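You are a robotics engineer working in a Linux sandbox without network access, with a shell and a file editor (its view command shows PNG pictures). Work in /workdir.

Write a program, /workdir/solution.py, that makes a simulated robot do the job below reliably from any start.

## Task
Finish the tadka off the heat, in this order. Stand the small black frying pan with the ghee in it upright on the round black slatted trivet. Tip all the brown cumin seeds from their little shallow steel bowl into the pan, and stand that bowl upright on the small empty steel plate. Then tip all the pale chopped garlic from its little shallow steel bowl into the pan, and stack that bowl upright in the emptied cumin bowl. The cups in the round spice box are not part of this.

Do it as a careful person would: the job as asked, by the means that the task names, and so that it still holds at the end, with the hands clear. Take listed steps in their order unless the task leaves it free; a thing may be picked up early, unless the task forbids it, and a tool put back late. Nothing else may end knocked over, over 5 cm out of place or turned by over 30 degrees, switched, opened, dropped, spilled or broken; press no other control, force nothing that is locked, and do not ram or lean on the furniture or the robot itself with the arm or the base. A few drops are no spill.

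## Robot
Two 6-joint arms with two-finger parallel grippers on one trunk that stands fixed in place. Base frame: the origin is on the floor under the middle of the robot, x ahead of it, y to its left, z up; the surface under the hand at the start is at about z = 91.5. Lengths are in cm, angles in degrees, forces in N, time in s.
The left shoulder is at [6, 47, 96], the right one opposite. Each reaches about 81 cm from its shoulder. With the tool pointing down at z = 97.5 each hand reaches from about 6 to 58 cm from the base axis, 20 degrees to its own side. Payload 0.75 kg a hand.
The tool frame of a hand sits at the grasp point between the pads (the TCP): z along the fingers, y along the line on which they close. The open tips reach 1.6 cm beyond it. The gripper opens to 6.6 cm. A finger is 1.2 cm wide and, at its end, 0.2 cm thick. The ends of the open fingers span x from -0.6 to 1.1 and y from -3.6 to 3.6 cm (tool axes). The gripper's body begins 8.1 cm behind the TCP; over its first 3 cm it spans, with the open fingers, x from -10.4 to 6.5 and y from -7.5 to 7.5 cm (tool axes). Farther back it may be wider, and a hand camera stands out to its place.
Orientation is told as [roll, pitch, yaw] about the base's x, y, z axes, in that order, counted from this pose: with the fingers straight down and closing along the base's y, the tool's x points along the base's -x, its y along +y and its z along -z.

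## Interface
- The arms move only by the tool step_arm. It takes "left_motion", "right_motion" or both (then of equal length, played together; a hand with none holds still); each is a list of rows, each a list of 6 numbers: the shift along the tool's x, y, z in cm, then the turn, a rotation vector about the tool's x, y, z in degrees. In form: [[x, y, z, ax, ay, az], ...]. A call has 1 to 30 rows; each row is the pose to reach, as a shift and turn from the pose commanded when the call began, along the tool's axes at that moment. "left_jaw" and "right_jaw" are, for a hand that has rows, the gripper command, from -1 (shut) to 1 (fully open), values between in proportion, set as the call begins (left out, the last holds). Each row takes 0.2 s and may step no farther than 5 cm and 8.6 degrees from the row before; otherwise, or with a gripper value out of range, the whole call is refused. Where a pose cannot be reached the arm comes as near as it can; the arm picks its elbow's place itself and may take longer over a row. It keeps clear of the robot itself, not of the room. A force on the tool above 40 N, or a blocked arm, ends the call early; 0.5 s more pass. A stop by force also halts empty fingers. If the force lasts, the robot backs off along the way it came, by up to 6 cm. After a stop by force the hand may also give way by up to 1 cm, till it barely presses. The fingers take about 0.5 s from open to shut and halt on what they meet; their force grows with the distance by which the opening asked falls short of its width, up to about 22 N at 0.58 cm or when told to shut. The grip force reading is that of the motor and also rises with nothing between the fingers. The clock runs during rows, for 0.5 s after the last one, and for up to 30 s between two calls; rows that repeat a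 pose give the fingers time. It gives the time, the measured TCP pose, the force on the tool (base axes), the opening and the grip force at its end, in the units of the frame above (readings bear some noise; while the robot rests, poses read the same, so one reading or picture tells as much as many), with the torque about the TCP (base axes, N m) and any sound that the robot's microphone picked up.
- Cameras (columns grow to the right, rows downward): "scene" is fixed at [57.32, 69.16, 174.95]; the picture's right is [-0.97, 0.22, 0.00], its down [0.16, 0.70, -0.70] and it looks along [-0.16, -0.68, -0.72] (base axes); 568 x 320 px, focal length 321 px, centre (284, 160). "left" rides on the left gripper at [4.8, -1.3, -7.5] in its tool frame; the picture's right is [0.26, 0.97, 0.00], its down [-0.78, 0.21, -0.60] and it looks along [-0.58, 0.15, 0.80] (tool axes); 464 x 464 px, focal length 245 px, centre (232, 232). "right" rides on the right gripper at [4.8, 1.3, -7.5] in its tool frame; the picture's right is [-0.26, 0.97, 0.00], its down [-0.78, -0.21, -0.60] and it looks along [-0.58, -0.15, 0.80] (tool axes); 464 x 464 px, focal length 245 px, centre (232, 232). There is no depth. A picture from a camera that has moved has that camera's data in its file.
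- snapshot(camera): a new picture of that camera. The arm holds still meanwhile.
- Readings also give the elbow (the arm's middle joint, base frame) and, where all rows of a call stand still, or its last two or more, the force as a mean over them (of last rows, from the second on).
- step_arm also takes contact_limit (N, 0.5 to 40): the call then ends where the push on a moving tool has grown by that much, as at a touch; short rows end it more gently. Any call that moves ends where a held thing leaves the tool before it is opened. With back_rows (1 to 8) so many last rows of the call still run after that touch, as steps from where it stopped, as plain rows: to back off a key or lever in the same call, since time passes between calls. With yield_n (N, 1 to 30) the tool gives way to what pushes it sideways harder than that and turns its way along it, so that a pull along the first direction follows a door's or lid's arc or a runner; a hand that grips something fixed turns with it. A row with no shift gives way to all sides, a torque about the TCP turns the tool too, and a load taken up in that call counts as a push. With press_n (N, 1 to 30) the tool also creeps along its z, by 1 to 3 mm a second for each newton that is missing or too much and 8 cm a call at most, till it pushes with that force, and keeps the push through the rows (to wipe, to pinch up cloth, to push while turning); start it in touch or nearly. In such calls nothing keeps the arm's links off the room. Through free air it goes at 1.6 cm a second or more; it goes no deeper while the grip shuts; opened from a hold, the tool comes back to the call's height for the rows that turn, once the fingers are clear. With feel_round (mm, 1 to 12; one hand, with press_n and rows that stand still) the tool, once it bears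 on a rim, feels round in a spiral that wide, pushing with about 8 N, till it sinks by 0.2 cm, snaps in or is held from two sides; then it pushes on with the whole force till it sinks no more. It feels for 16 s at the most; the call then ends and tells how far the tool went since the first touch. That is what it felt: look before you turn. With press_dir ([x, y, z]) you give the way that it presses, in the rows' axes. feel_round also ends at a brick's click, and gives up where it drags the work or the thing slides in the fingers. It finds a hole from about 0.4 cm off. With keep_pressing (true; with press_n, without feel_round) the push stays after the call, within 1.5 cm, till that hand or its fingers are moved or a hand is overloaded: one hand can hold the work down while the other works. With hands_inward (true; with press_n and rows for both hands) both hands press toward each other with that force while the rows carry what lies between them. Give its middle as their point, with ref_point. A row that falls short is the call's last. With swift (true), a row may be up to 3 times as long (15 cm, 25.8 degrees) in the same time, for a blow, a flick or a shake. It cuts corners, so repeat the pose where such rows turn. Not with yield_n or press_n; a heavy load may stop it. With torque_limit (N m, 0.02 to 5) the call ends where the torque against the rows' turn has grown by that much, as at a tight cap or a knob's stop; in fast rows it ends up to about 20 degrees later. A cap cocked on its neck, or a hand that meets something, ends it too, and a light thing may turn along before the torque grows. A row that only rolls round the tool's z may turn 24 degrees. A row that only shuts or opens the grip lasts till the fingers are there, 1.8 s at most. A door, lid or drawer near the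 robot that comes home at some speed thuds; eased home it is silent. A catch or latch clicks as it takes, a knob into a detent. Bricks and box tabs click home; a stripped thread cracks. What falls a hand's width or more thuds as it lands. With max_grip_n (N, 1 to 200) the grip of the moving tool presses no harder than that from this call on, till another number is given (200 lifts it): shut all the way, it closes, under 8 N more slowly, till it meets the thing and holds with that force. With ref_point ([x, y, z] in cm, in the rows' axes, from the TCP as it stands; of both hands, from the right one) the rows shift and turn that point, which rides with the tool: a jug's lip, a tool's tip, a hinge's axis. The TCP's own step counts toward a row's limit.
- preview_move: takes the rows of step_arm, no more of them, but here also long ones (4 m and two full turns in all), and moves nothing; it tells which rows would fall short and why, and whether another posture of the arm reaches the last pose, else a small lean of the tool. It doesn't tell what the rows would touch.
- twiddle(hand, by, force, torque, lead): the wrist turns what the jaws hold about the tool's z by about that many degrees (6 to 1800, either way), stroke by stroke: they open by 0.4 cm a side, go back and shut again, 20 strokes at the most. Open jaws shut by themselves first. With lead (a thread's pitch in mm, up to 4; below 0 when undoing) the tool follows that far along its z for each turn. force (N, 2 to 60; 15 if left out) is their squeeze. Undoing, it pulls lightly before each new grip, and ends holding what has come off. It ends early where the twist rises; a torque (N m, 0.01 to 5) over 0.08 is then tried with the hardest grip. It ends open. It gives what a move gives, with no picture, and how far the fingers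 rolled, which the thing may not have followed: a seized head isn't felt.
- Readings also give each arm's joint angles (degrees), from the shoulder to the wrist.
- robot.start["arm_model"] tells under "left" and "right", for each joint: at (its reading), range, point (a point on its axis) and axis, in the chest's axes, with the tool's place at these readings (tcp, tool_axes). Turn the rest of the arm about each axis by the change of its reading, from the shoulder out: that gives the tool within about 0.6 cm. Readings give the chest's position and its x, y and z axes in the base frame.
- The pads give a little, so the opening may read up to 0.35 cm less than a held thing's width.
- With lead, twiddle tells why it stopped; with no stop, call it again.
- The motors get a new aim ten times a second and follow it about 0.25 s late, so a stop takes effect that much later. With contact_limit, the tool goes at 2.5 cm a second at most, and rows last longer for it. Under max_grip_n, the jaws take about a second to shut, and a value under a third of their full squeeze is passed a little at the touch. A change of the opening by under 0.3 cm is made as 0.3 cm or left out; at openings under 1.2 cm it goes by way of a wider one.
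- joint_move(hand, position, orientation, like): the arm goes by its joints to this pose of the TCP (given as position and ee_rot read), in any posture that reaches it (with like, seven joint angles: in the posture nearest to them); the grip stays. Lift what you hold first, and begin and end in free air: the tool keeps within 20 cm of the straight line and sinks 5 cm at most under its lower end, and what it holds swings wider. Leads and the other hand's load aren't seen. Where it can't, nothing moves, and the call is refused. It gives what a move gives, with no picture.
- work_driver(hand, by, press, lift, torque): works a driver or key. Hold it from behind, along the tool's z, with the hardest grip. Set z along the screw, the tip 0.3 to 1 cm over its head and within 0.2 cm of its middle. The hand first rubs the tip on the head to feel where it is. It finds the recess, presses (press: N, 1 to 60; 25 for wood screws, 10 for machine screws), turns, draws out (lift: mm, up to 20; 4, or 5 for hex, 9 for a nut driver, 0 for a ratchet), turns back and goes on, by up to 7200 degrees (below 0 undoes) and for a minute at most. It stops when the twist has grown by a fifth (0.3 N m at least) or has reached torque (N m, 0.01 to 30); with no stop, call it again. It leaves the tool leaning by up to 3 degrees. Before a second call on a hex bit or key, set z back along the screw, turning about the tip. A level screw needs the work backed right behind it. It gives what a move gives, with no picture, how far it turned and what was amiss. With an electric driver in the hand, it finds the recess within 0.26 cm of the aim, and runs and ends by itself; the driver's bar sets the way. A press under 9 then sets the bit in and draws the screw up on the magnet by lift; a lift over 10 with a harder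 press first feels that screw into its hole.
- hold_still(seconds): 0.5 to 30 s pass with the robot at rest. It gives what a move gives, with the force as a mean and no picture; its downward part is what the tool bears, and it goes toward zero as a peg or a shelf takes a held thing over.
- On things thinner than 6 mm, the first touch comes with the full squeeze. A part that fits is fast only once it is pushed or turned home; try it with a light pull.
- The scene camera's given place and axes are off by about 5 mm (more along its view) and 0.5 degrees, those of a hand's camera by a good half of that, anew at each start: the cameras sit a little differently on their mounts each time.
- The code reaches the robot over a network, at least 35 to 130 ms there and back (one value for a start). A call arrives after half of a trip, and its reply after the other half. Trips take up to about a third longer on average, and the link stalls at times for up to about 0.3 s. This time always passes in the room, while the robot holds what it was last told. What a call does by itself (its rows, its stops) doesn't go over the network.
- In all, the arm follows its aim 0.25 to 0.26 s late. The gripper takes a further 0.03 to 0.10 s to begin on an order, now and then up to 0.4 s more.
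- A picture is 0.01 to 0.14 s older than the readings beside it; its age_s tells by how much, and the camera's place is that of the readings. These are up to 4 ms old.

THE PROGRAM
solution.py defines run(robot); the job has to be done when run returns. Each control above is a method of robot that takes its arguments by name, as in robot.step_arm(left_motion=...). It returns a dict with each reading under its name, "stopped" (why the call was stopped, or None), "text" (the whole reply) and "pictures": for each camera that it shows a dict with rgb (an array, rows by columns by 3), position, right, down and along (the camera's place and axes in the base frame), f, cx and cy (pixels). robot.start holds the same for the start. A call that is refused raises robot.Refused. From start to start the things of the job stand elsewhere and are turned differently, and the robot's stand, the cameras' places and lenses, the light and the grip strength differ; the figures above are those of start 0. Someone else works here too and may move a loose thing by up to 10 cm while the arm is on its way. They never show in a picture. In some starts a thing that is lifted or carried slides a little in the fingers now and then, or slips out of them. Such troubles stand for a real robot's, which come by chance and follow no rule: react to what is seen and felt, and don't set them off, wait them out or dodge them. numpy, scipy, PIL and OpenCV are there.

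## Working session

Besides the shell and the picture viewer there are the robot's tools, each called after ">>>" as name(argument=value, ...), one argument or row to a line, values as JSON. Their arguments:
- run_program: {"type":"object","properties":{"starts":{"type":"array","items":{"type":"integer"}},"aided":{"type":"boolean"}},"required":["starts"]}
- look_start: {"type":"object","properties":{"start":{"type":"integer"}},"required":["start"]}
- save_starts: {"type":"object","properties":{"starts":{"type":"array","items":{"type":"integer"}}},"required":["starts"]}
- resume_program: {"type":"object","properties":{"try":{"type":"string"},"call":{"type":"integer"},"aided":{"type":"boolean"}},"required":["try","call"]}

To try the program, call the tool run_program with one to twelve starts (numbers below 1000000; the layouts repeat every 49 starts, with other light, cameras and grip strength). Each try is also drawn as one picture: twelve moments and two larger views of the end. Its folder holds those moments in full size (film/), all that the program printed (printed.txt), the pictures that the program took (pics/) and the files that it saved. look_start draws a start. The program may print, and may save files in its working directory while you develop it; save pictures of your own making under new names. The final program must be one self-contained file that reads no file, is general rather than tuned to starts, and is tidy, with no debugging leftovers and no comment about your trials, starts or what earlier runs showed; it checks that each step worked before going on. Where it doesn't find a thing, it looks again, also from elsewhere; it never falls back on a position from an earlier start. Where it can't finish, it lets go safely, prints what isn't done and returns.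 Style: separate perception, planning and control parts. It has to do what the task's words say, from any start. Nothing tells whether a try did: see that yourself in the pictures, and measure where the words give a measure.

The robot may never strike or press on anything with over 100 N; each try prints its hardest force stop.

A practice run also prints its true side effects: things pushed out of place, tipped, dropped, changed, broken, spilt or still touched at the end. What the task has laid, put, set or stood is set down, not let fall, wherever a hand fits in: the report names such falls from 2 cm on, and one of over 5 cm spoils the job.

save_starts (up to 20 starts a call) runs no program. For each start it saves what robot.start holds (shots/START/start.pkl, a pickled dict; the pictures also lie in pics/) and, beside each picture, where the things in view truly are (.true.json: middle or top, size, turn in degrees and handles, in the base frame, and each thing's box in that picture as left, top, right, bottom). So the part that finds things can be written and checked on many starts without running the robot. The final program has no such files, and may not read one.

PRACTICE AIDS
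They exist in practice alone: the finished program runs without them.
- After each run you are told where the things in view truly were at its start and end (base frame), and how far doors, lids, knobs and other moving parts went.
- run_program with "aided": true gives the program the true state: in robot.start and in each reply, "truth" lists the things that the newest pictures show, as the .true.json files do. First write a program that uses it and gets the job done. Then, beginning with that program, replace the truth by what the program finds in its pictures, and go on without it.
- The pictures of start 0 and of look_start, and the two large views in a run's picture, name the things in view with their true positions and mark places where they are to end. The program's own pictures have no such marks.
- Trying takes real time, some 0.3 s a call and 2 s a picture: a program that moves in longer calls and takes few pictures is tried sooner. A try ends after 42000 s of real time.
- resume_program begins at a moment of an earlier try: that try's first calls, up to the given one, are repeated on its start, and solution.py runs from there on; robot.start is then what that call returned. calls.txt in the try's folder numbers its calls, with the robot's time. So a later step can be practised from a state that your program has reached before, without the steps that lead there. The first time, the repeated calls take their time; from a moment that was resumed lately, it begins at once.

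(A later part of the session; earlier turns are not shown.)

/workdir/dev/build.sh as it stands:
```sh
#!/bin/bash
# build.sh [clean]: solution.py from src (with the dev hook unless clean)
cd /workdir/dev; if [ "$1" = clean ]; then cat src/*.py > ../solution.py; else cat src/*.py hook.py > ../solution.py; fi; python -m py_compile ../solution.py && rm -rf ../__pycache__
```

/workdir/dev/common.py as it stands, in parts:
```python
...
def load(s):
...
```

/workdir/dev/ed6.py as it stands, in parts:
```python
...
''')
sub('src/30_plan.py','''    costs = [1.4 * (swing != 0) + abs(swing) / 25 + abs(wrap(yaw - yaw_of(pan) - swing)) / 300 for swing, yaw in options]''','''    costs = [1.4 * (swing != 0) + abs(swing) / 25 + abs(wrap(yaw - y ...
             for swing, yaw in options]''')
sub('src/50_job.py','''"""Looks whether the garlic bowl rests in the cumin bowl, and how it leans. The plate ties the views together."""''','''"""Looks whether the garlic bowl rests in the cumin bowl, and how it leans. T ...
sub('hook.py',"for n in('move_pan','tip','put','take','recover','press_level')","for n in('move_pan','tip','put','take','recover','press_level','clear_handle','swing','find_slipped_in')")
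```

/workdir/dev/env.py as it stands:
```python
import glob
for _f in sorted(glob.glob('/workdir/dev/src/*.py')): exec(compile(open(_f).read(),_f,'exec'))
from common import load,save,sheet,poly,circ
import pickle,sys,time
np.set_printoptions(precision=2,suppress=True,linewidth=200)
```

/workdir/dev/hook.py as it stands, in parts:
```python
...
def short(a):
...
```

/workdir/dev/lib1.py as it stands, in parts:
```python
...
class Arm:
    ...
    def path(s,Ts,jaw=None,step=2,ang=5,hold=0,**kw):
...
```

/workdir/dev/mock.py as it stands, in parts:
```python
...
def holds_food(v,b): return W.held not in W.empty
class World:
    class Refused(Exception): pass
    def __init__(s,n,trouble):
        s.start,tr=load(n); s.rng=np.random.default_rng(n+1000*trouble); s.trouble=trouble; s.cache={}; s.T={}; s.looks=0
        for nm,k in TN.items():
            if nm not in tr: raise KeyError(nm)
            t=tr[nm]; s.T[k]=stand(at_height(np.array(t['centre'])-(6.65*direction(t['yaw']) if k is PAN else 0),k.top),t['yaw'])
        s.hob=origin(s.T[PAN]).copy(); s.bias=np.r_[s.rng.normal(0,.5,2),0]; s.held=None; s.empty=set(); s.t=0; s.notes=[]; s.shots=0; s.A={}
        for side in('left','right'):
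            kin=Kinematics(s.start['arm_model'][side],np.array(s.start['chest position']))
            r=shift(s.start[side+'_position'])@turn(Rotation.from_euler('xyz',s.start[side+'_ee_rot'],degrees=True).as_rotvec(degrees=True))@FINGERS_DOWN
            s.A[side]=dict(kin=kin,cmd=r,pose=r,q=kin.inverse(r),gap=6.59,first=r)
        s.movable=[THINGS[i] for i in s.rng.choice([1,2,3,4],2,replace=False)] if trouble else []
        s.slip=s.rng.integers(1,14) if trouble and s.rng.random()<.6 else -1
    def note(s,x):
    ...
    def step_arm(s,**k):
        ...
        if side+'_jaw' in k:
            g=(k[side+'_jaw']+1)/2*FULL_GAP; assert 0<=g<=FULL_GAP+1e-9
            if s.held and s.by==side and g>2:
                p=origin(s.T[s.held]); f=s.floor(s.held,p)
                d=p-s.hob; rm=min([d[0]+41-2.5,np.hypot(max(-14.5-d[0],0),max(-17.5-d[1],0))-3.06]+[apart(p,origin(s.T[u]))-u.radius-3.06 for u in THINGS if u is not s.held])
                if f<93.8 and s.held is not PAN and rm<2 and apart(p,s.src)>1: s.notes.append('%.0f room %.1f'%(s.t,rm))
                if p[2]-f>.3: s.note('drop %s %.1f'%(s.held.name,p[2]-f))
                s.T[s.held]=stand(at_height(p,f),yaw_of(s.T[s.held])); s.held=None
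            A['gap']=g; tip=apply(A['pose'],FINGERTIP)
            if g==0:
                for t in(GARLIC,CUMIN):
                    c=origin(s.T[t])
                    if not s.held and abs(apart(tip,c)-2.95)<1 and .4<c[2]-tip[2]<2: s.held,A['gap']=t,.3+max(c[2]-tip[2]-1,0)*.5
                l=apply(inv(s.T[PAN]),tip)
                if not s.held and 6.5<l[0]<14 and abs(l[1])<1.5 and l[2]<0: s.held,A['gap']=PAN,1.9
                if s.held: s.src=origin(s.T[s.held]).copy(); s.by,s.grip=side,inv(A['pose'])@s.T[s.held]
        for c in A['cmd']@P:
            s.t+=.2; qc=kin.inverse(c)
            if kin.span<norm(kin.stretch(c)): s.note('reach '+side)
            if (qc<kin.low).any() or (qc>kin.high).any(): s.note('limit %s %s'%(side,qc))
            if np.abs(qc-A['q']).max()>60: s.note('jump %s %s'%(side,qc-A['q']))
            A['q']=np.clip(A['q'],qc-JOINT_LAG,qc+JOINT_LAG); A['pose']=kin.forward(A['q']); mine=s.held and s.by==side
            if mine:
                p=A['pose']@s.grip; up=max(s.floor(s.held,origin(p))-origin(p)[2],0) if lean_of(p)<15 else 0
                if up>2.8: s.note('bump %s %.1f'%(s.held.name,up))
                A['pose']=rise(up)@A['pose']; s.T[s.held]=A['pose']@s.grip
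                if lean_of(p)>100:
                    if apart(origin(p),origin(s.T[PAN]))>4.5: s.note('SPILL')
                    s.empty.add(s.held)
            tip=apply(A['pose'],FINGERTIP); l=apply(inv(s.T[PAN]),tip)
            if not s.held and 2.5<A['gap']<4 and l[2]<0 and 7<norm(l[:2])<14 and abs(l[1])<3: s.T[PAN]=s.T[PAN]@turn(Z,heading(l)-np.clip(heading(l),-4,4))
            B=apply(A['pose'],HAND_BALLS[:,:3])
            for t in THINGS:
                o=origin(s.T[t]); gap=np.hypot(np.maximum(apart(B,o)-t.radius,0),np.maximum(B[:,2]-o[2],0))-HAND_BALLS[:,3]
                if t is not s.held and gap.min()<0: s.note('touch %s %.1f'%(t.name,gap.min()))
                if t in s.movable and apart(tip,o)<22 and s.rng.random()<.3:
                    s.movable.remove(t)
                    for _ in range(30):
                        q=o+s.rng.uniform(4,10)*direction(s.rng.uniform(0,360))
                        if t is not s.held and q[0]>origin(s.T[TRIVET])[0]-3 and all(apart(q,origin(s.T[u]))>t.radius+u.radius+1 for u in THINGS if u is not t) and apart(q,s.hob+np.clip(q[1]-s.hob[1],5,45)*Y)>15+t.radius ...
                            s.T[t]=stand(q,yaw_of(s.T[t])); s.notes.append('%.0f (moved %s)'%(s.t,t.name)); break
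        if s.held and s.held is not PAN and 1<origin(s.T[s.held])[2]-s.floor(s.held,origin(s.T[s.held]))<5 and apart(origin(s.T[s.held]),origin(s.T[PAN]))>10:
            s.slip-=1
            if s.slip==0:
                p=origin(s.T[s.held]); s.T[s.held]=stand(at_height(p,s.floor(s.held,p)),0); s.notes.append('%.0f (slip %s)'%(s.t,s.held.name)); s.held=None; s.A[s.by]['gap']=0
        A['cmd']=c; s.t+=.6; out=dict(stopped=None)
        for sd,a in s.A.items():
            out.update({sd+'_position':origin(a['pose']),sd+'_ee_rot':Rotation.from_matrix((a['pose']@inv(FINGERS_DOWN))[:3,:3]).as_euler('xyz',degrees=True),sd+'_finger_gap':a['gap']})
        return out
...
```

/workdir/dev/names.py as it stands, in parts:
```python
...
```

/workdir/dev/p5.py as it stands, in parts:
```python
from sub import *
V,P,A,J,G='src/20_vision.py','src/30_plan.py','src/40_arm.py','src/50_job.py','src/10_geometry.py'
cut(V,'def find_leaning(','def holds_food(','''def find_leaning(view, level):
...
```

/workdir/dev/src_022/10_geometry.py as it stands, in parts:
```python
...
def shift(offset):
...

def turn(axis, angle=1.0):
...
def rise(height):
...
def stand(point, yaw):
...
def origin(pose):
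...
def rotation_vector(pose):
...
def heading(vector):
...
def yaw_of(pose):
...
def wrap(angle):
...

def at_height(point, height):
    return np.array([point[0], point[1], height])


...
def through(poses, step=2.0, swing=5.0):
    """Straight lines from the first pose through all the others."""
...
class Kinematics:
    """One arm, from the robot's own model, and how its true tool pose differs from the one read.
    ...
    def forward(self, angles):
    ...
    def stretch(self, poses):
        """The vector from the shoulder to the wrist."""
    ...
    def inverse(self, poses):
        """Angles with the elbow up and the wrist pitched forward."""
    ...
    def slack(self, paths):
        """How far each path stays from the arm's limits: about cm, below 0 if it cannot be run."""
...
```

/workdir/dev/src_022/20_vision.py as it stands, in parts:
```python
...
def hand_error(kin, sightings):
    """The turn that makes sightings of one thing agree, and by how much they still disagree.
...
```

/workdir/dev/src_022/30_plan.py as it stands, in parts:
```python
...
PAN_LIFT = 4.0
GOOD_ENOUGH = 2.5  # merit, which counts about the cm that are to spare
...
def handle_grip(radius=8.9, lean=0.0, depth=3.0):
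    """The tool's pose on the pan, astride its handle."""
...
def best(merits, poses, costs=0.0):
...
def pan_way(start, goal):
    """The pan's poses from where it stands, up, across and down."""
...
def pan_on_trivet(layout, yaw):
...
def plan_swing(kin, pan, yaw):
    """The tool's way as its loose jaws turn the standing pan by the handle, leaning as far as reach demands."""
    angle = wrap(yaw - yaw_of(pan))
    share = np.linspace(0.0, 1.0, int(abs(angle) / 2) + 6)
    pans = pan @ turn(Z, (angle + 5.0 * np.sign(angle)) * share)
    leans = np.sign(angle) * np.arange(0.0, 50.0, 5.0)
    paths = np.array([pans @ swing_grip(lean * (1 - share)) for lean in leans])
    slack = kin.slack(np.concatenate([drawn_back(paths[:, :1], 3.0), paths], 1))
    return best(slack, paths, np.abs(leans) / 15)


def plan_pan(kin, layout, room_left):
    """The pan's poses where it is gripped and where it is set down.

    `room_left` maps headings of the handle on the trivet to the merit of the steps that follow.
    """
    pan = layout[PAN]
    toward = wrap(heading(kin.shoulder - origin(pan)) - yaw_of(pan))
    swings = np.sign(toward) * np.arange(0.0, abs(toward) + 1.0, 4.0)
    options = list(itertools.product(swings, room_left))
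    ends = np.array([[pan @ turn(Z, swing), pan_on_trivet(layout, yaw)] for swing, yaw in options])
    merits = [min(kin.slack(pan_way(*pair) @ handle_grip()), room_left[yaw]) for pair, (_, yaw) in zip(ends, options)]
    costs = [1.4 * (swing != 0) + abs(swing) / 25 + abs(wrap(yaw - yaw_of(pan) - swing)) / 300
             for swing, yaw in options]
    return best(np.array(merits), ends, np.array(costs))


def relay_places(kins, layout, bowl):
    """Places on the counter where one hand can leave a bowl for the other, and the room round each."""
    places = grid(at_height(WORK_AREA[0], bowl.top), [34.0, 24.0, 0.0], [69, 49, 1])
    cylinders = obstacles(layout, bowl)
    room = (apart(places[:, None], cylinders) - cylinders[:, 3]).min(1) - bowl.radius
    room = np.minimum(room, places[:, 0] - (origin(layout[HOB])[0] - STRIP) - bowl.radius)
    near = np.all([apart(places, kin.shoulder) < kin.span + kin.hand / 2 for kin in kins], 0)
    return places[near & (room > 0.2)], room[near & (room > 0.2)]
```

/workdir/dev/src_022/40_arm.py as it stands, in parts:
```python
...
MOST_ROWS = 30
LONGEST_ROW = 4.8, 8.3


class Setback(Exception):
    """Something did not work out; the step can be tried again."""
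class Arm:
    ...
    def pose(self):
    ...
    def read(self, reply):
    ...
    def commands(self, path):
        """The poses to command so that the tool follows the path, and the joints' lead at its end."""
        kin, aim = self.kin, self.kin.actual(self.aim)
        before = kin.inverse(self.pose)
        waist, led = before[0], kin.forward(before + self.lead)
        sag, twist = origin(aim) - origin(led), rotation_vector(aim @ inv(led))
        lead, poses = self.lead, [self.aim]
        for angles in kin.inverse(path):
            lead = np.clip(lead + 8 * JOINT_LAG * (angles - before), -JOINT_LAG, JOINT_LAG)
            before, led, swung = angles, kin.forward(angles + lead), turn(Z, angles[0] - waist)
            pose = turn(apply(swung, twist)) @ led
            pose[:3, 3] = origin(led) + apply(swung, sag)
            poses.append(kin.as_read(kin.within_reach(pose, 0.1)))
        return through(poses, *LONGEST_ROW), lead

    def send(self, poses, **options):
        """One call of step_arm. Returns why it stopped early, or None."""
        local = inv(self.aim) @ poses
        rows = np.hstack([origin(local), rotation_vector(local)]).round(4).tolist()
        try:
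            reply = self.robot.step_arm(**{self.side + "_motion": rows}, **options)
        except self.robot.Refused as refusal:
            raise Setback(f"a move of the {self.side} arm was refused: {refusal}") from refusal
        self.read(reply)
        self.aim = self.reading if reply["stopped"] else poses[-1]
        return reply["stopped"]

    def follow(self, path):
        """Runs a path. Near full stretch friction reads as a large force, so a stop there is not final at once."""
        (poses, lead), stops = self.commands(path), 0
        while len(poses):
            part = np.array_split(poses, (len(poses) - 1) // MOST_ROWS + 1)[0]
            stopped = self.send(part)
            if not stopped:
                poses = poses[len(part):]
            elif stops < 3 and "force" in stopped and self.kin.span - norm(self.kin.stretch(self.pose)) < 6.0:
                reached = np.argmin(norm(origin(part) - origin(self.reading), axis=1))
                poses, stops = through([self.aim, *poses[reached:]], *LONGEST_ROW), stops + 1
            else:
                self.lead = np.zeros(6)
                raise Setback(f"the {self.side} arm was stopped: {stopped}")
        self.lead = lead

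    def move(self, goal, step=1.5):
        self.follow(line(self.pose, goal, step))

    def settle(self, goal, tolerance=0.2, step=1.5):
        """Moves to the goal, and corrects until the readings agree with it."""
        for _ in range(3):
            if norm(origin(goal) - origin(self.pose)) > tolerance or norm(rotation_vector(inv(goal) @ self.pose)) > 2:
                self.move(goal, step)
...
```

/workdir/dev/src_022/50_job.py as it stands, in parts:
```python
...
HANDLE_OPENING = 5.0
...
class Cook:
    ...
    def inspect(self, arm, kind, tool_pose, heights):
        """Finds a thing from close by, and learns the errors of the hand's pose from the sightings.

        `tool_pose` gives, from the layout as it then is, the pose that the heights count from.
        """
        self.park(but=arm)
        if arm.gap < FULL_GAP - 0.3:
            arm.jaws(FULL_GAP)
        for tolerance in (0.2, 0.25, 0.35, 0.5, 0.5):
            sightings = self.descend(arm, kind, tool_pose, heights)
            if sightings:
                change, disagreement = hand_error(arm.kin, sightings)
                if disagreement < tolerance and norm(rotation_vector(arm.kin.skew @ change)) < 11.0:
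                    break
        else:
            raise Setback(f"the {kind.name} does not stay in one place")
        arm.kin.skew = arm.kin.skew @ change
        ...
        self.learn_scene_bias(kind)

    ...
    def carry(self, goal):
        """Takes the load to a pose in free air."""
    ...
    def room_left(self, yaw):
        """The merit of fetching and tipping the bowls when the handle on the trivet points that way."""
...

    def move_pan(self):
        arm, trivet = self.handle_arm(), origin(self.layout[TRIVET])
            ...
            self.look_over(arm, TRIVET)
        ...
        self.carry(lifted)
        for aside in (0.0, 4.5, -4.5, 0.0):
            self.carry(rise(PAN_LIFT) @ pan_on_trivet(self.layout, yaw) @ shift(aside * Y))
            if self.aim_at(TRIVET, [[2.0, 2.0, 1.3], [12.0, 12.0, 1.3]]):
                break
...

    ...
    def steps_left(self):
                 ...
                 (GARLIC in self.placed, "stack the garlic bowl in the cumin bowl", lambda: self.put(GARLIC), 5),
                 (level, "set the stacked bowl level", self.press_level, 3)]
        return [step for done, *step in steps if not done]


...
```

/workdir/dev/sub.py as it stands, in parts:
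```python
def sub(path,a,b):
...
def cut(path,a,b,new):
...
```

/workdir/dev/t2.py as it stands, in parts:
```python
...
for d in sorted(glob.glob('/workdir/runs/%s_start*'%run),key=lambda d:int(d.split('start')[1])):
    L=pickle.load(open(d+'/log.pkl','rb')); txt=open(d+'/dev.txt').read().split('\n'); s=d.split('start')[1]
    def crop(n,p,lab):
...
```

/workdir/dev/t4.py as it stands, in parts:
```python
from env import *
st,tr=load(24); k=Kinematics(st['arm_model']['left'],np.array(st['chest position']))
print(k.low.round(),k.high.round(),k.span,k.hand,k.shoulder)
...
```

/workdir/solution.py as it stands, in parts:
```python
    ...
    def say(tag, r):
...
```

```bash
cd /workdir/dev; cat > ed.py <<'E'
from sub import *
sub('src/10_geometry.py','''def at_height(point, height):''','''def remoteness(poses, pose):
    """How far the poses are from the pose, with 5 degrees counting as 1 cm."""
    local = inv(pose) @ poses
    return norm(origin(local), axis=-1) + norm(rotation_vector(local), axis=-1) / 5


def at_height(point, height):''')
sub('src/30_plan.py','''    leans = np.sign(angle) * np.arange(0.0, 50.0, 5.0)
''','''    leans = np.arange(-45.0, 46.0, 5.0)
''')
sub('src/30_plan.py','''leaning as far as reach demands."""''','''leaning as far as the arm needs."""''')
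cut('src/30_plan.py','def plan_pan(','def relay_places(','''def swing_merit(kin, pan, angle):
    """The merit of turning the pan by that angle, and of gripping it after it has come out short or gone further."""
    outcomes = pan @ turn(Z, angle + np.sign(angle) * np.array([-3.0, 3.0, 9.0]))
    return min(plan_swing(kin, pan, yaw_of(pan) + angle).merit, kin.slack(outcomes @ handle_grip()))


def plan_pan(kin, layout, room_left):
    """The pan's poses where it is gripped and where it is set down.

    `room_left` maps headings of the handle on the trivet to the merit of the steps that follow.
    """
    pan = layout[PAN]
    toward = wrap(heading(kin.shoulder - origin(pan)) - yaw_of(pan))
    angles = np.copysign(1.0, toward) * np.arange(-28.0, abs(toward) + 29.0, 4.0)
    swings = {angle: swing_merit(kin, pan, angle) if angle else GOOD_ENOUGH for angle in angles}
    options = list(itertools.product(swings, room_left))
    ends = np.array([[pan @ turn(Z, angle), pan_on_trivet(layout, yaw)] for angle, yaw in options])
    ways = np.array([min(kin.slack(pan_way(*pair) @ handle_grip()), swings[angle])
                     for pair, (angle, _) in zip(ends, options)])
    merits = np.min([ways, 3 * ways - 1, [room_left[yaw] for _, yaw in options]], 0)
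    costs = [1.4 * (angle != 0) + abs(angle) / 25 + abs(wrap(yaw - yaw_of(pan) - angle)) / 300
             for angle, yaw in options]
    return best(merits, ends, np.array(costs))


''')
sub('src/40_arm.py','''LONGEST_ROW = 4.8, 8.3
''','''LONGEST_ROW = 4.8, 8.3
OUT_OF_REACH = "out of reach"
''')
sub('src/40_arm.py','''        lead, poses = self.lead, [self.aim]
        for angles in kin.inverse(path):
''','''        wanted = np.unwrap(np.vstack([before, kin.inverse(path)]), period=360.0, axis=0)[1:]
        allowed = np.clip(wanted, kin.low, kin.high)
        if np.abs(wanted - allowed).max() > 12.0:
            raise Setback(f"the joints of the {self.side} arm do not turn that far")
        lead, poses = self.lead, [self.aim]
        for angles in allowed:
''')
sub('src/40_arm.py','''        self.aim = self.reading if reply["stopped"] else poses[-1]
        return reply["stopped"]
''','''        fell_short = OUT_OF_REACH in reply["text"] or remoteness(poses[-1], self.reading) > 9.0
        stopped = reply["stopped"] or (OUT_OF_REACH if fell_short else None)
        self.aim = self.reading if stopped else poses[-1]
        return stopped
''')
cut('src/40_arm.py','    def follow(','    def move(','''    def follow(self, path):
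        """Runs a path, and skips a few rows that fall short.

        Near full stretch friction reads as a large force, so a stop by force is not final at once there.
        """
        (poses, lead), stops = self.commands(path), 0
        while len(poses):
            part = np.array_split(poses, (len(poses) - 1) // MOST_ROWS + 1)[0]
            stopped = self.send(part)
            if not stopped:
                poses = poses[len(part):]
                continue
            stretched = self.kin.span - norm(self.kin.stretch(self.pose)) < 6.0
            stops += 1
            if stops > 3 or not (stopped == OUT_OF_REACH or stretched and "force" in stopped):
                self.lead = np.zeros(6)
                raise Setback(f"the {self.side} arm was stopped: {stopped}")
            poses = poses[np.argmin(remoteness(part, self.reading)) + 3 * (stopped == OUT_OF_REACH):]
            if len(poses):
                poses = through([self.aim, *poses], *LONGEST_ROW)
        self.lead = lead

''')
sub('src/50_job.py','''                change, disagreement = hand_error(arm.kin, sightings)
''','''                askew = abs(arm.pose[2, 1]) > 0.3
                change, disagreement = hand_error(arm.kin, sightings[-1:] if askew else sightings)
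''')
sub('src/50_job.py','''and learns the errors of the hand's pose from the sightings.
''','''and learns the errors of the hand's pose from sightings that are not askew.
''')
sub('src/50_job.py','''        for aside in (0.0, 4.5, -4.5, 0.0):
            self.carry(rise(PAN_LIFT) @ pan_on_trivet(self.layout, yaw) @ shift(aside * Y))
''','''        aside = np.array([5.0, -9.0 * np.sign(arm.kin.shoulder[1]), 0.0])
        for share in (0.0, 1.0, 0.5, 0.0, 1.0):
            self.carry(rise(PAN_LIFT) @ pan_on_trivet(self.layout, yaw) @ shift(share * aside))
''')
sub('src/50_job.py','self.press_level, 3)','self.press_level, 4)')
sub('mock.py','''        for c in A['cmd']@P:
            s.t+=.2; qc=kin.inverse(c)
            if kin.span<norm(kin.stretch(c)): s.note('reach '+side)
            if (qc<kin.low).any() or (qc>kin.high).any(): s.note('limit %s %s'%(side,qc))
''','''        text=''
        for c in A['cmd']@P:
            if text: c=last; break
            s.t+=.2; qc=kin.inverse(c); qc=A['q']+wrap(qc-A['q'])
            if kin.span<norm(kin.stretch(c)): s.note('reach '+side)
            if (qc<kin.low).any() or (qc>kin.high).any():
                s.note('limit %s %s'%(side,qc)); q2=np.clip(qc,kin.low,kin.high)
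                if np.abs(q2-qc).max()>2.5: text='left hand out of reach'
                qc=q2; c=kin.forward(qc)
            last=c
''')
sub('mock.py',"out=dict(stopped=None)","out=dict(stopped=None,text=text)")
sub('mock.py',"s.T[PAN]=s.T[PAN]@turn(Z,heading(l)-np.clip(heading(l),-4,4))","s.T[PAN]=s.T[PAN]@turn(Z,heading(l)-np.clip(heading(l),-4,4)); s.swung+=abs(heading(l))>4")
sub('mock.py',"s.looks=0\n","s.looks=0; s.swung=0\n")
sub('mock.py',"            A['gap']=g; tip","            if g==HANDLE_OPENING and s.swung>0: s.T[PAN]=s.T[PAN]@turn(Z,OVER if s.swung<500 else 0); s.swung=-9999; s.notes.append('swung %.0f'%yaw_of(s.T[PAN]))\n            if g==3.4: s.notes.append('sw')\n            A['gap']=g; tip")
sub('mock.py',"class World:","import os; OVER=float(os.environ.get('OVER',0))\nclass World:")
E
python ed.py && python t3.py | head -22; for o in 0 8 14 20 -10; do (echo "OVER $o: $(OVER=$o python mock.py '[24,29,0]' 0 | tr '\n' '#')") & done; wait
```

```text
0 [68. 13.] m2.5 sw28 lean-25 m2.5 | 1 [63. 13.] m1.0 sw0 
2 [68. 13.] m2.5 sw28 lean-25 m2.5 | 3 [63.  8.] m2.5 sw16 lean-15 m2.5
4 [68. 13.] m2.5 sw28 lean-25 m2.5 | 5 [63.  8.] m2.5 sw16 lean-15 m2.5
6 [63.  8.] m2.5 sw16 lean-15 m2.5 | 7 [68. 18.] m2.4 sw20 lean-20 m2.5
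8 [68. 13.] m2.5 sw28 lean-25 m2.5 | 9 [63. 18.] m2.0 sw0 
10 [73. 18.] m2.3 sw40 lean-40 m2.5 | 11 [63.  8.] m2.5 sw16 lean-15 m2.5
12 [68. 13.] m2.5 sw28 lean-25 m2.5 | 13 [68. 13.] m2.5 sw28 lean-25 m2.5
14 [63. 18.] m2.0 sw0  | 15 [63. 13.] m0.9 sw0 
16 [63. 18.] m2.0 sw0  | 17 [68. 13.] m2.5 sw28 lean-25 m2.5
18 [63. 18.] m2.0 sw0  | 19 [73. 18.] m2.3 sw40 lean-40 m2.5
20 [63. 28.] m2.5 sw0  | 21 [63.  8.] m2.5 sw16 lean-15 m2.5
22 [68. 13.] m2.5 sw28 lean-25 m2.5 | 23 [63. 18.] m2.0 sw0 
24 [73. 18.] m2.3 sw40 lean-40 m2.5 | 25 [63. 18.] m2.0 sw0 
26 [68. 13.] m2.5 sw28 lean-25 m2.5 | 27 [68. 13.] m2.5 sw28 lean-25 m2.5
28 [68. 13.] m2.5 sw28 lean-25 m2.5 | 29 [73. 18.] m2.2 sw40 lean-40 m2.5
30 [63.  8.] m2.5 sw16 lean-15 m2.5 | 31 [68. 13.] m2.5 sw28 lean-25 m2.5
32 [68. 13.] m2.5 sw28 lean-25 m2.5 | 33 [73. 18.] m2.2 sw40 lean-40 m2.5
34 [63. 13.] m0.7 sw0  | 35 [68. 13.] m2.5 sw28 lean-25 m2.5
36 [68. 13.] m2.5 sw28 lean-25 m2.5 | 37 [63. 18.] m2.0 sw0 
38 [63.  8.] m2.5 sw16 lean-15 m2.5 | 39 [63. 28.] m2.5 sw0 
OVER 14: 24 ok 346s sw; swung 151 #29 ok 250s sw; swung 150; 189 room 1.2 #0 ok 263s sw; swung 139 #
OVER 8: 24 ok 345s sw; swung 145 #29 ok 250s sw; swung 144; 188 room 1.2 #0 ok 263s sw; swung 133 #
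OVER 0: 24 ok 345s sw; swung 137 #29 ok 252s sw; swung 136; 190 room 1.2 #0 ok 263s sw; swung 125 #
OVER -10: 24 ok 347s sw; swung 127 #29 ok 251s sw; swung 126; 190 room 1.1 #0 ok 261s sw; swung 115 #
OVER 20: 24 ok 372s sw; swung 157; sw; 310 room 1.4 #29 ok 281s sw; swung 156; sw; 224 room 1.0 #0 ok 263s sw; swung 145 #
```

```bash
cd /workdir/dev; cat > t6.py <<'E'
from env import *
import re,os
for d in sorted(glob.glob('../runs/02[012]_*')+glob.glob('../runs/01[6-9]_*')):
    if not os.path.exists(d+'/dev.txt'): continue
    t=open(d+'/dev.txt').read(); n=int(d.split('start')[1])
    if 'move_pan' not in t or 'aim_at trivet' not in t: continue
    t=t[:t.index('aim_at trivet')]
    m=re.findall(r'= \[\s*([\d.]+)\s+([\d.]+)\s+[\d. ]+\]@(\d+) skew \[(.*?)\]',t)[-1]
    k=Kinematics(load(0)[0]['arm_model']['left'],np.array([0,0,96.])); k.skew=turn(np.array(m[3].split(),float))
    g=stand([float(m[0]),float(m[1]),PAN.top],float(m[2]))@handle_grip()
    s=k.span-norm(k.stretch(g)); c=t.count('limit at')
    print('%s %.1f:%d'%(d[8:].replace('_start','/'),s,c),end=' | ')
E
python t6.py
```

```text
017/1 6.4:0 | 017/23 4.1:0 | 017/26 2.5:0 | 017/34 3.6:0 | 021/13 3.9:0 | 021/14 4.1:0 | 021/20 3.3:0 | 021/24 0.5:13 | 021/27 3.2:1 | 021/29 3.5:9 | 021/3 4.5:0 | 021/33 3.1:0 | 021/36 2.9:0 | 021/39 3.3:0 | 021/5 2.2:0 | 021/8 4.8:0 | 022/11 4.5:0 | 022/14 3.5:0 | 022/15 4.2:0 | 022/17 4.2:0 | 022/18 3.2:0 | 022/21 3.9:0 | 022/22 3.6:0 | 022/29 4.5:0 | 022/33 3.4:2 | 022/6 4.4:0 | 022/9 2.5:0 | 
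```

```bash
cd /workdir; for s in 021_start24 021_start29; do echo == $s; awk '/aim_at trivet/{exit} {print}' runs/$s/dev.txt | grep -v "sight #\|hand_error" | sed 's/(left hand): the force on the tool passed its limit//; s/(the readings.*//' | cut -c1-130 | uniq -c | tail -n +3 | head -34; done
```

```text
== 021_start24
      1    = [43.2  8.4 93.3]@0 skew [-2.5  1.8 -3.9] h -1.09 bias [ 1.15 -0.07]
      1   13 inspect left pan  (14.0,9.5,5.0)
      1    none #6 pan [73.4  17.38 96.4 ] [12.  12.   2.5]
      1    !! the pan is not where it was
      1   !! the pan is not where it was
      1  19 recover
      1  25 move_pan
      1   25 inspect left trivet  (17.0,12.0,7.0)
      1    = [42.7  8.  93.3]@0 skew [-3.9  2.  -4. ] h -0.86 bias [ 1.15 -0.07]
      1   37 inspect left pan  (14.0,9.5,5.0)
      1    . l [ 70.9  27.1 105.4] err [ 0.17  0.07 -1.48] slack 0.3  None
      1    = [72.5 16.6 96.4]@91 skew [ 1.3  3.7 -3.6] h -1.24 bias [1.5  0.25]
      1   56 swing left 143.45833333333334
      1    . l [72.9 25.7 96. ] err [ 0.24 -0.03  3.03] slack 2.0  None
      1    . l [72.9 25.7 96. ] err [ 0.2  -0.08  3.  ] slack 2.7  None
      1    >> stopped in row 5  at 40 N 
      1    . l [72.9 25.7 96. ] err [ 0.33 -0.1   2.88] slack 2.6  None
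      1    >> stopped in row 2  at 40 N 
      1    >> stopped in row 4  at 40 N 
      1    >> stopped in row 6  at 40 N 
      1    >> stopped in row 5  at 40 N 
      1    !! the left arm was stopped: stopped in row 5  at 40 N 
      1   !! the left arm was stopped: stopped in row 5  at 40 N 
      1  74 recover
      1  76 move_pan
      1   76 inspect left trivet  (17.0,12.0,7.0)
      1    . l [ 72.8  25.6 101.5] err [-0.28  0.1  -1.4 ] slack 2.4  None
      1    = [43.2  8.1 93.3]@0 skew [-3.4  2.7 -3.2] h -0.86 bias [1.5  0.25]
      1   86 inspect left pan  (14.0,9.5,5.0)
      1    none #20 pan [72.51 16.6  96.4 ] [12.  12.   2.5]
      1    !! the pan is not where it was
      1   !! the pan is not where it was
      1  91 recover
      1  97 move_pan
== 021_start29
      1    = [42.1  3.1 93.3]@0 skew [-1.2  1.3 -2. ] h -0.54 bias [-0.25 -0.54]
      1   13 inspect left pan  (14.0,9.5,5.0)
      1    = [72.5 17.5 96.4]@89 skew [ 0.5  2.4 -1.5] h -0.79 bias [-0.27  0.08]
      1   23 swing left 137.16666666666666
      1    . l [73.2 26.6 96. ] err [ 0.21 -0.18  2.93] slack 1.5  None
      1    . l [73.2 26.6 96. ] err [ 0.11 -0.24  2.89] slack 2.2  None
      1    >> stopped in row 4  at 40 N 
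      1    . l [73.2 26.6 96. ] err [ 0.19 -0.24  2.8 ] slack 2.1  None
      1    >> stopped in row 3  at 40 N 
      1    >> stopped in row 4  at 40 N 
      1    >> stopped in row 5  at 40 N 
      1    >> stopped in row 6  at 40 N 
      1    !! the left arm was stopped: stopped in row 6  at 40 N 
      1   !! the left arm was stopped: stopped in row 6  at 40 N 
      1  39 recover
      1  39 move_pan
      1   39 inspect left trivet  (17.0,12.0,7.0)
      1    = [42.2  2.9 93.3]@0 skew [-0.5  1.9 -1.9] h -0.39 bias [-0.27  0.08]
      1   50 inspect left pan  (14.0,9.5,5.0)
      1    = [73.1 17.9 96.4]@101 skew [ 0.   1.1 -2.5] h -0.76 bias [-0.27  0.08]
      1   61 swing left 136.95833333333334
      1    . l [71.9 27.  95.9] err [ 0.27 -0.05  2.66] slack 3.2  None
      1    . l [71.9 27.  95.9] err [ 0.19 -0.12  2.59] slack 4.0  None
      1    >> stopped in row 4  at 40 N 
      1    . l [71.9 27.  95.9] err [ 0.11 -0.15  2.48] slack 4.0  None
      1    >> stopped in row 2  at 40 N 
      1   82 inspect left pan  (14.0,9.5,5.0)
      1    = [74.3 18.4 97.3]@145 skew [-0.2  0.4 -2.1] h -1.69 bias [-0.27  0.08]
      1   shut gap 1.81
      1   match 1.66  grip #18 [-0.15  0.12 -1.18] [-0.3 -9.7 -0. ] gap 1.81 at [ 74.5   18.29 100.09] tilt 10 true [ 74.51  18.38 100.1 ]
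```

```bash
cd /workdir/dev; nproc; (time python mock.py 'range(0,14)' 0 > m1.txt) 2>&1 | grep real & python mock.py 'range(14,27)' 0 > m2.txt & python mock.py 'range(27,40)' 0 > m3.txt & wait; cat m1.txt m2.txt m3.txt | sed 's/sw; swung [0-9]*;*//' | cut -c1-110 | paste - - | column -t -s$'\t' | cut -c1-200
```

```text
2
real	2m6.442sbash: column: command not found
```

```bash
cd /workdir/dev; cat m1.txt m2.txt m3.txt | sed 's/sw; swung [0-9]*;*//' | cut -c1-110 | paste - - -; python mock.py 'range(0,20)' 1 > m1.txt & python mock.py 'range(20,40)' 1 > m2.txt & wait; echo; cat m1.txt m2.txt | grep -c " ok "; cat m1.txt m2.txt | grep "FAIL\|limit\|jump\|SPILL\|touch\|drop\|bump\|Trace" | cut -c1-330; python names.py; awk 'length>120{print FILENAME": "FNR}' src/*.py
```

```text
0 ok 263s  	1 ok 283s  	2 ok 258s  196 room 1.4 
3 ok 255s  	4 ok 344s  	5 ok 248s  193 room 0.5 
6 ok 258s  	7 ok 257s  	8 ok 252s  
9 ok 195s  	10 ok 264s  	11 ok 246s  
12 ok 260s  	13 ok 256s  	14 ok 197s  
15 ok 240s  	16 ok 205s  	17 ok 259s  
18 ok 196s  	19 ok 346s  	20 ok 239s  
21 ok 260s  	22 ok 258s  	23 ok 181s  
24 ok 345s  	25 ok 330s  	26 ok 348s  
27 ok 210s  	28 ok 262s  	29 ok 252s  190 room 1.2 
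30 ok 246s  	31 ok 264s  	32 ok 258s  
33 ok 345s  	34 ok 222s  	35 ok 249s  
36 ok 256s  196 room 1.5 	37 ok 198s  	38 ok 254s  
39 ok 232s  		

40
7 ok 318s sw; swung 117; 69 (moved cumin bowl); 78 (moved plate); 97 (slip cumin bowl); 104 touch cumin bowl -0.2 cumin bowl is not in hand|
17 ok 289s 1 (moved garlic bowl); sw; swung 125; 71 (moved cumin bowl); 194 (slip garlic bowl); 201 touch garlic bowl -0.1 garlic bowl is not in hand|
19 ok 461s 2 (moved garlic bowl); 7 (moved plate); sw; swung 137; 208 (slip cumin bowl); 214 touch cumin bowl -0.2; 215 touch plate -0.1; sw cumin bowl is not in hand|garlic bowl is out of left hand's reach|
38 ok 321s 5 (moved trivet); 10 (moved plate); sw; swung 113; 121 (slip cumin bowl); 127 touch cumin bowl -0.1; 128 touch plate -0.0 cumin bowl is not in hand|
undefined set() | unused {'run', 'np'} | bad attrs set()
```

```bash
cd /workdir; sed -n 1,6p runs/022_start33/calls.txt | cut -c1-400; ls runs/022_start33/pics | head -8; ls runs/022_start33/pics | wc -l; cat runs/022_start33/pics/$(ls runs/022_start33/pics | grep json | sed -n 5p) | head -c 600
```

```text
1 0.1 s snapshot
2 4.7 s step_arm
3 8.6 s step_arm
4 9.4 s step_arm
5 9.4 s snapshot
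6 10.9 s step_arm
000_left.json
000_left.png
000_right.json
000_right.png
000_scene.json
000_scene.png
001_scene.json
001_scene.png
152
{"position": [47.82, 13.03, 120.16], "right": [-0.8101, -0.568, 0.1448], "down": [-0.5679, 0.8218, 0.0462], "along": [-0.1452, -0.0448, -0.9884], "f": 244.6, "cx": 232.0, "cy": 232.0, "age_s": 0.051}
```

```bash
cd /workdir/dev; cp -r src src_023; ./build.sh; cat >> ../solution.py <<'E'
_send=Arm.send; MX=[0]
def send(s,poses,**k):
    r=_send(s,poses,**k); d=remoteness(poses[-1],s.reading)
    if d>MX[0] and not r: MX[0]=d; say('remote %.1f'%d)
    return r
Arm.send=send
_sl=Cook.steps_left
Cook.steps_left=lambda s:[] if PAN in s.placed else _sl(s)
Cook.park=(lambda f:lambda s,but=None:None if PAN in s.placed else f(s,but))(Cook.park)
_aim=Cook.aim_at; N=[0]
def aim(s,*a):
    r=_aim(s,*a); N[0]+=1; return r and N[0]>1
Cook.aim_at=aim
E
```

```text
(no output)
```

>>> run_program(
  starts=[24,11],
  aided=true,
)

```text
start 24: the program ran to its end; ended at 101 s after 68 calls; force stops 3, the hardest at 40 N; side effects: knob fr was changed; picture: runs/024_start24/film.png
truly, at the start (base frame, cm): small frying pan middle [72.2, 24.3, 95.7], turned 96.0 degrees; trivet middle [43.6, 8.4, 92.4], turned -100.0 degrees; cumin bowl middle [48.9, -25.4, 92.6], turned 17.0 degrees; chilli plate middle [48.0, -11.0, 92.3], turned -90.0 degrees; garlic bowl middle [52.8, 24.2, 92.6], turned -25.0 degrees; front left knob middle [63.1, 47.2, 93.2], turned to 0.0 degrees (shut 0.0, open 180.0); back left knob middle [63.1, 40.7, 93.2], turned to 0.0 degrees (shut 0.0, open 180.0); back right knob middle [63.1, 34.2, 93.2], turned to 0.0 degrees (shut 0.0, open 180.0); garam masala cup middle [66.8, -50.1, 93.7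], turned -90.0 degrees; front right knob middle [63.1, 27.7, 93.2], turned to 0.0 degrees (shut 0.0, open 180.0)
truly, at the end (base frame, cm): small frying pan middle [39.5, 14.3, 95.8], turned 120.0 degrees; trivet middle [43.6, 8.4, 92.4], turned -99.0 degrees; cumin bowl middle [48.9, -25.4, 92.6], turned 17.0 degrees; chilli plate middle [48.0, -11.0, 92.3], turned -90.0 degrees; garlic bowl middle [52.8, 24.2, 92.6], turned -25.0 degrees; front right knob middle [63.1, 27.7, 93.2], turned to 91.9 degrees (shut 0.0, open 180.0); back right knob middle [63.1, 34.2, 93.2], turned to 5.4 degrees (shut 0.0, open 180.0); front right coil middle [74.3, 16.5, 92.8], turned to -0.0 degrees (shut 0.0, open 100.0); back left knob middle [63.1, 40.7, 93.2], turned to 0.0 degrees (shut 0.0, open 180.0); small drip bowl middle [74.7, 16.4, 90.8], turned -92.0 degrees; garam masala cup middle [66.8, -50.1, 93.7], turned -90.0 degrees; front left knob middle [63.1, 47.2, 93.2], turned to 0.0 degrees (shut 0.0, open 180.0)
truly, parts that move: front left knob turns from 0 (shut) to 180 (open) degrees: 0 at the start, 0 to 0 on the way, 0 at the end; back left knob turns from 0 (shut) to 180 (open) degrees: 0 at the start, 0 to 0 on the way, 0 at the end; back right knob turns from 0 (shut) to 180 (open) degrees: 0 at the start, 0 to 5.4 on the way, 5.4 at the end; front right knob turns from 0 (shut) to 180 (open) degrees: 0 at the start, 0 to 91.9 on the way, 91.9 at the end; front right coil turns from 0 (shut) to 100 (open) degrees: -0 at the start, -0 to -0 on the way, -0 at the end; front left coil turns from 0 (shut) to 100 (open) degrees: -0 at the start, -0 to -0 on the way, -0 at the end; back right coil turns from 0 (shut) to 100 (open) degrees: -0 at the start,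 -0 to -0 on the way, -0 at the end; right pan cupboard door turns from 0 (shut) to 108 (open) degrees: 0 at the start, 0 to 0 on the way, 0 at the end

start 11: the program ran to its end; ended at 86 s after 64 calls; force stops 0; side effects: none; picture: runs/024_start11/film.png
truly, at the start (base frame, cm): small frying pan middle [62.2, 14.3, 95.7], turned 95.0 degrees; trivet middle [38.5, -1.0, 92.4], turned -10.0 degrees; cumin bowl middle [41.4, -35.2, 92.6], turned -156.0 degrees; chilli plate middle [41.6, -20.5, 92.3], turned -87.0 degrees; garlic bowl middle [30.4, 23.9, 92.6], turned 60.0 degrees; front left knob middle [53.1, 37.2, 93.2], turned to 0.0 degrees (shut 0.0, open 180.0); back left knob middle [53.1, 30.7, 93.2], turned to 0.0 degrees (shut 0.0, open 180.0); back right knob middle [53.1, 24.2, 93.2], turned to 0.0 degrees (shut 0.0, open 180.0); dal pot middle [66.5, 48.5, 97.6], turned -28.0 degrees; front left coil middle [66.5, 48.7, 92.8], turned to -0.0 degrees (shut 0.0, open 100.0); front right knob middle [53.1, 17.7, 93.2], turned to 0.0 degrees (shut 0.0, open 180.0); large drip bowl middle [66.5, 48.5, 90.8], turned -90.0 degrees
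truly, at the end (base frame, cm): small frying pan middle [38.5, 4.9, 95.8], turned 93.0 degrees; trivet middle [38.6, -1.0, 92.4], turned -10.0 degrees; cumin bowl middle [41.4, -35.2, 92.6], turned -156.0 degrees; chilli plate middle [41.6, -20.5, 92.3], turned -87.0 degrees; garlic bowl middle [30.4, 23.9, 92.6], turned 60.0 degrees; front right knob middle [53.1, 17.7, 93.2], turned to 0.0 degrees (shut 0.0, open 180.0); back right knob middle [53.1, 24.2, 93.2], turned to 0.0 degrees (shut 0.0, open 180.0); front right coil middle [64.3, 6.5, 92.8], turned to -0.0 degrees (shut 0.0, open 100.0); small drip bowl middle [64.5, 6.5, 90.8], turned -90.0 degrees; back left knob middle [53.1, 30.7, 93.2], turned to 0.0 degrees (shut 0.0, open 180.0); measuring tablespoon middle [74.4, -7.1, 92.7], turned -23.0 degrees; front left knob middle [53.1, 37.2, 93.2], turned to 0.0 degrees (shut 0.0, open 180.0)
truly, parts that move: front left knob turns from 0 (shut) to 180 (open) degrees: 0 at the start, 0 to 0 on the way, 0 at the end; back left knob turns from 0 (shut) to 180 (open) degrees: 0 at the start, 0 to 0 on the way, 0 at the end; back right knob turns from 0 (shut) to 180 (open) degrees: 0 at the start, 0 to 0 on the way, 0 at the end; front left coil turns from 0 (shut) to 100 (open) degrees: -0 at the start, -0 to -0 on the way, -0 at the end; front right knob turns from 0 (shut) to 180 (open) degrees: 0 at the start, 0 to 0 on the way, 0 at the end; front right coil turns from 0 (shut) to 100 (open) degrees: -0 at the start, -0 to -0 on the way, -0 at the end; back right coil turns from 0 (shut) to 100 (open) degrees: -0 at the start, -0 to -0 on the way, -0 at the end
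```

```bash
cd /workdir; sed 's/(left hand): the force on the tool passed its limit//; s/(the readings.*//' runs/024_start24/dev.txt | cut -c1-170 | tail -n +8; echo; grep -a "remote\|aim_at\|none\|= \[" runs/024_start11/dev.txt | tail -9 | cut -c1-150
```

```text
   sight #5 trivet [43.5  8.8 93.4]@0 moved 0.4 vis 81 true [43.6  8.4 93.3] yaw -100.0 tilt 0
   hand_error [-2.8  1.7 -4. ] disagree 0.03
   = [43.1  8.4 93.3]@0 skew [-2.8  1.7 -4. ] h -1.14 bias [ 1.22 -0.05]
  13 inspect left pan  (14.0,9.5,5.0)
   sight #6 pan [71.8 16.8 95.5]@91 moved 1.6 vis 100 true [72.9  17.69 96.4 ] yaw 96.0 tilt 0
   sight #7 pan [71.9 16.9 96.5]@91 moved 0.1 vis 100 true [72.9  17.69 96.4 ] yaw 96.0 tilt 0
   sight #8 pan [72.6 16.6 96.1]@90 moved 0.7 vis 62 true [72.9  17.69 96.4 ] yaw 96.0 tilt 0
   hand_error [ 1.1 -0.7  1.6] disagree 0.00
   = [72.6 16.6 96.4]@90 skew [-1.7  1.  -2.4] h -2.32 bias [1.49 0.25]
  23 swing left 134.5
   remote 3.2
   remote 4.7
   remote 6.2
   >> stopped in row 28  at 40 N 
   >> stopped in row 4  at 40 N 
   >> stopped in row 4  at 40 N 
   . l [65.7 22.5 95.7] err [ 0.96  2.32 -0.03] slack 3.2  None
   . l [ 66.6  24.9 101.7] err [-0.75 -0.71 -3.24] slack 2.5  None
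  46 inspect left pan  (14.0,9.5,5.0)
   sight #9 pan [75.4 19.1 97.8]@143 moved 1.7 vis 100 true [75.24 19.21 96.4 ] yaw 142.0 tilt 0
   sight #10 pan [75.3 18.9 96.4]@143 moved 0.2 vis 81 true [75.24 19.21 96.4 ] yaw 142.0 tilt 0
   sight #11 pan [75.2 18.8 96.4]@142 moved 0.2 vis 65 true [75.24 19.21 96.4 ] yaw 142.0 tilt 0
   hand_error [-3.1 -0.  -0.1] disagree 0.02
   = [74.9 18.4 96.3]@142 skew [-4.8  1.  -2.5] h -0.76 bias [1.49 0.25]
  shut gap 1.8
  match 1.68  grip #12 [ 0.18  0.2  -1.54] [  1.  -11.7  -0.1] gap 1.8 at [74.62 18.63 98.85] tilt 12 true [75.01 19.5  99.9 ] yaw 143.0 tilt 11
  74 aim_at trivet [[2.0, 2.0, 1.3], [12.0, 12.0, 1.3]]
   match 1.62   grip #13 [ 0.09  0.29 -1.63] [  1.2 -11.7  -0. ] gap 1.8 at [ 42.92   8.24 100.61] tilt 0 true [ 44.12   9.23 100.5 ] yaw 118.0 tilt 2
   = [41.9  7.6 93.3]@0 True
  78 aim_at trivet [[2.0, 2.0, 1.3], [12.0, 12.0, 1.3]]
   match 1.62   grip #14 [ 0.18  0.24 -1.57] [  1.5 -12.   -0. ] gap 1.8 at [ 47.94  16.05 100.64] tilt 0 true [ 49.22  17.03 100.7 ] yaw 118.0 tilt 3
   = [40.9  7.8 93.3]@0 True
  78 set_down [40.9  7.8 96.6]@115
   lowered to [ 0.17 -0.16  0.08]
   release true [42.62  8.78 96.3 ] yaw 119.0 tilt 7
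   ends p [42.82  8.54 96.5 ] yaw 120.0 tilt 0 c [ 48.9 -25.4  93.7] yaw 17.0 tilt 0 g [52.8 24.2 93.7] yaw -25.0 tilt 0
  sight #15 pan [42.1  7.9 96.7]@116 moved 0.9 vis 92 true [42.82  8.54 96.5 ] yaw 120.0 tilt 0
  sight #15 trivet [42.6  7.8 93.7]@0 moved 1.7 vis 81 true [43.6  8.4 93.3] yaw -99.0 tilt 0
 left mount [-0.02 -0.03  0.12]
 right mount [0.3  0.07 0.05]

   = [38.7 -1.  93.3]@0 skew [ 2.6 -3.2  1.9] h 0.48 bias [-0.2   0.06]
   = [63.2  8.3 96.4]@98 skew [ 0.2 -2.9  1.7] h 0.53 bias [-0.3  -0.35]
   = [63.3  8.2 95.8]@111 skew [ 2.3 -3.6  2. ] h 1.02 bias [-0.3  -0.35]
  remote 4.0
  63 aim_at trivet [[2.0, 2.0, 1.3], [12.0, 12.0, 1.3]]
   none #13 trivet [38.71 -1.02 93.3 ] [12.  12.   1.3]
   = [38.7 -1.  93.3]@0 False
  67 aim_at trivet [[2.0, 2.0, 1.3], [12.0, 12.0, 1.3]]
   = [39.5 -1.1 93.3]@0 True
```

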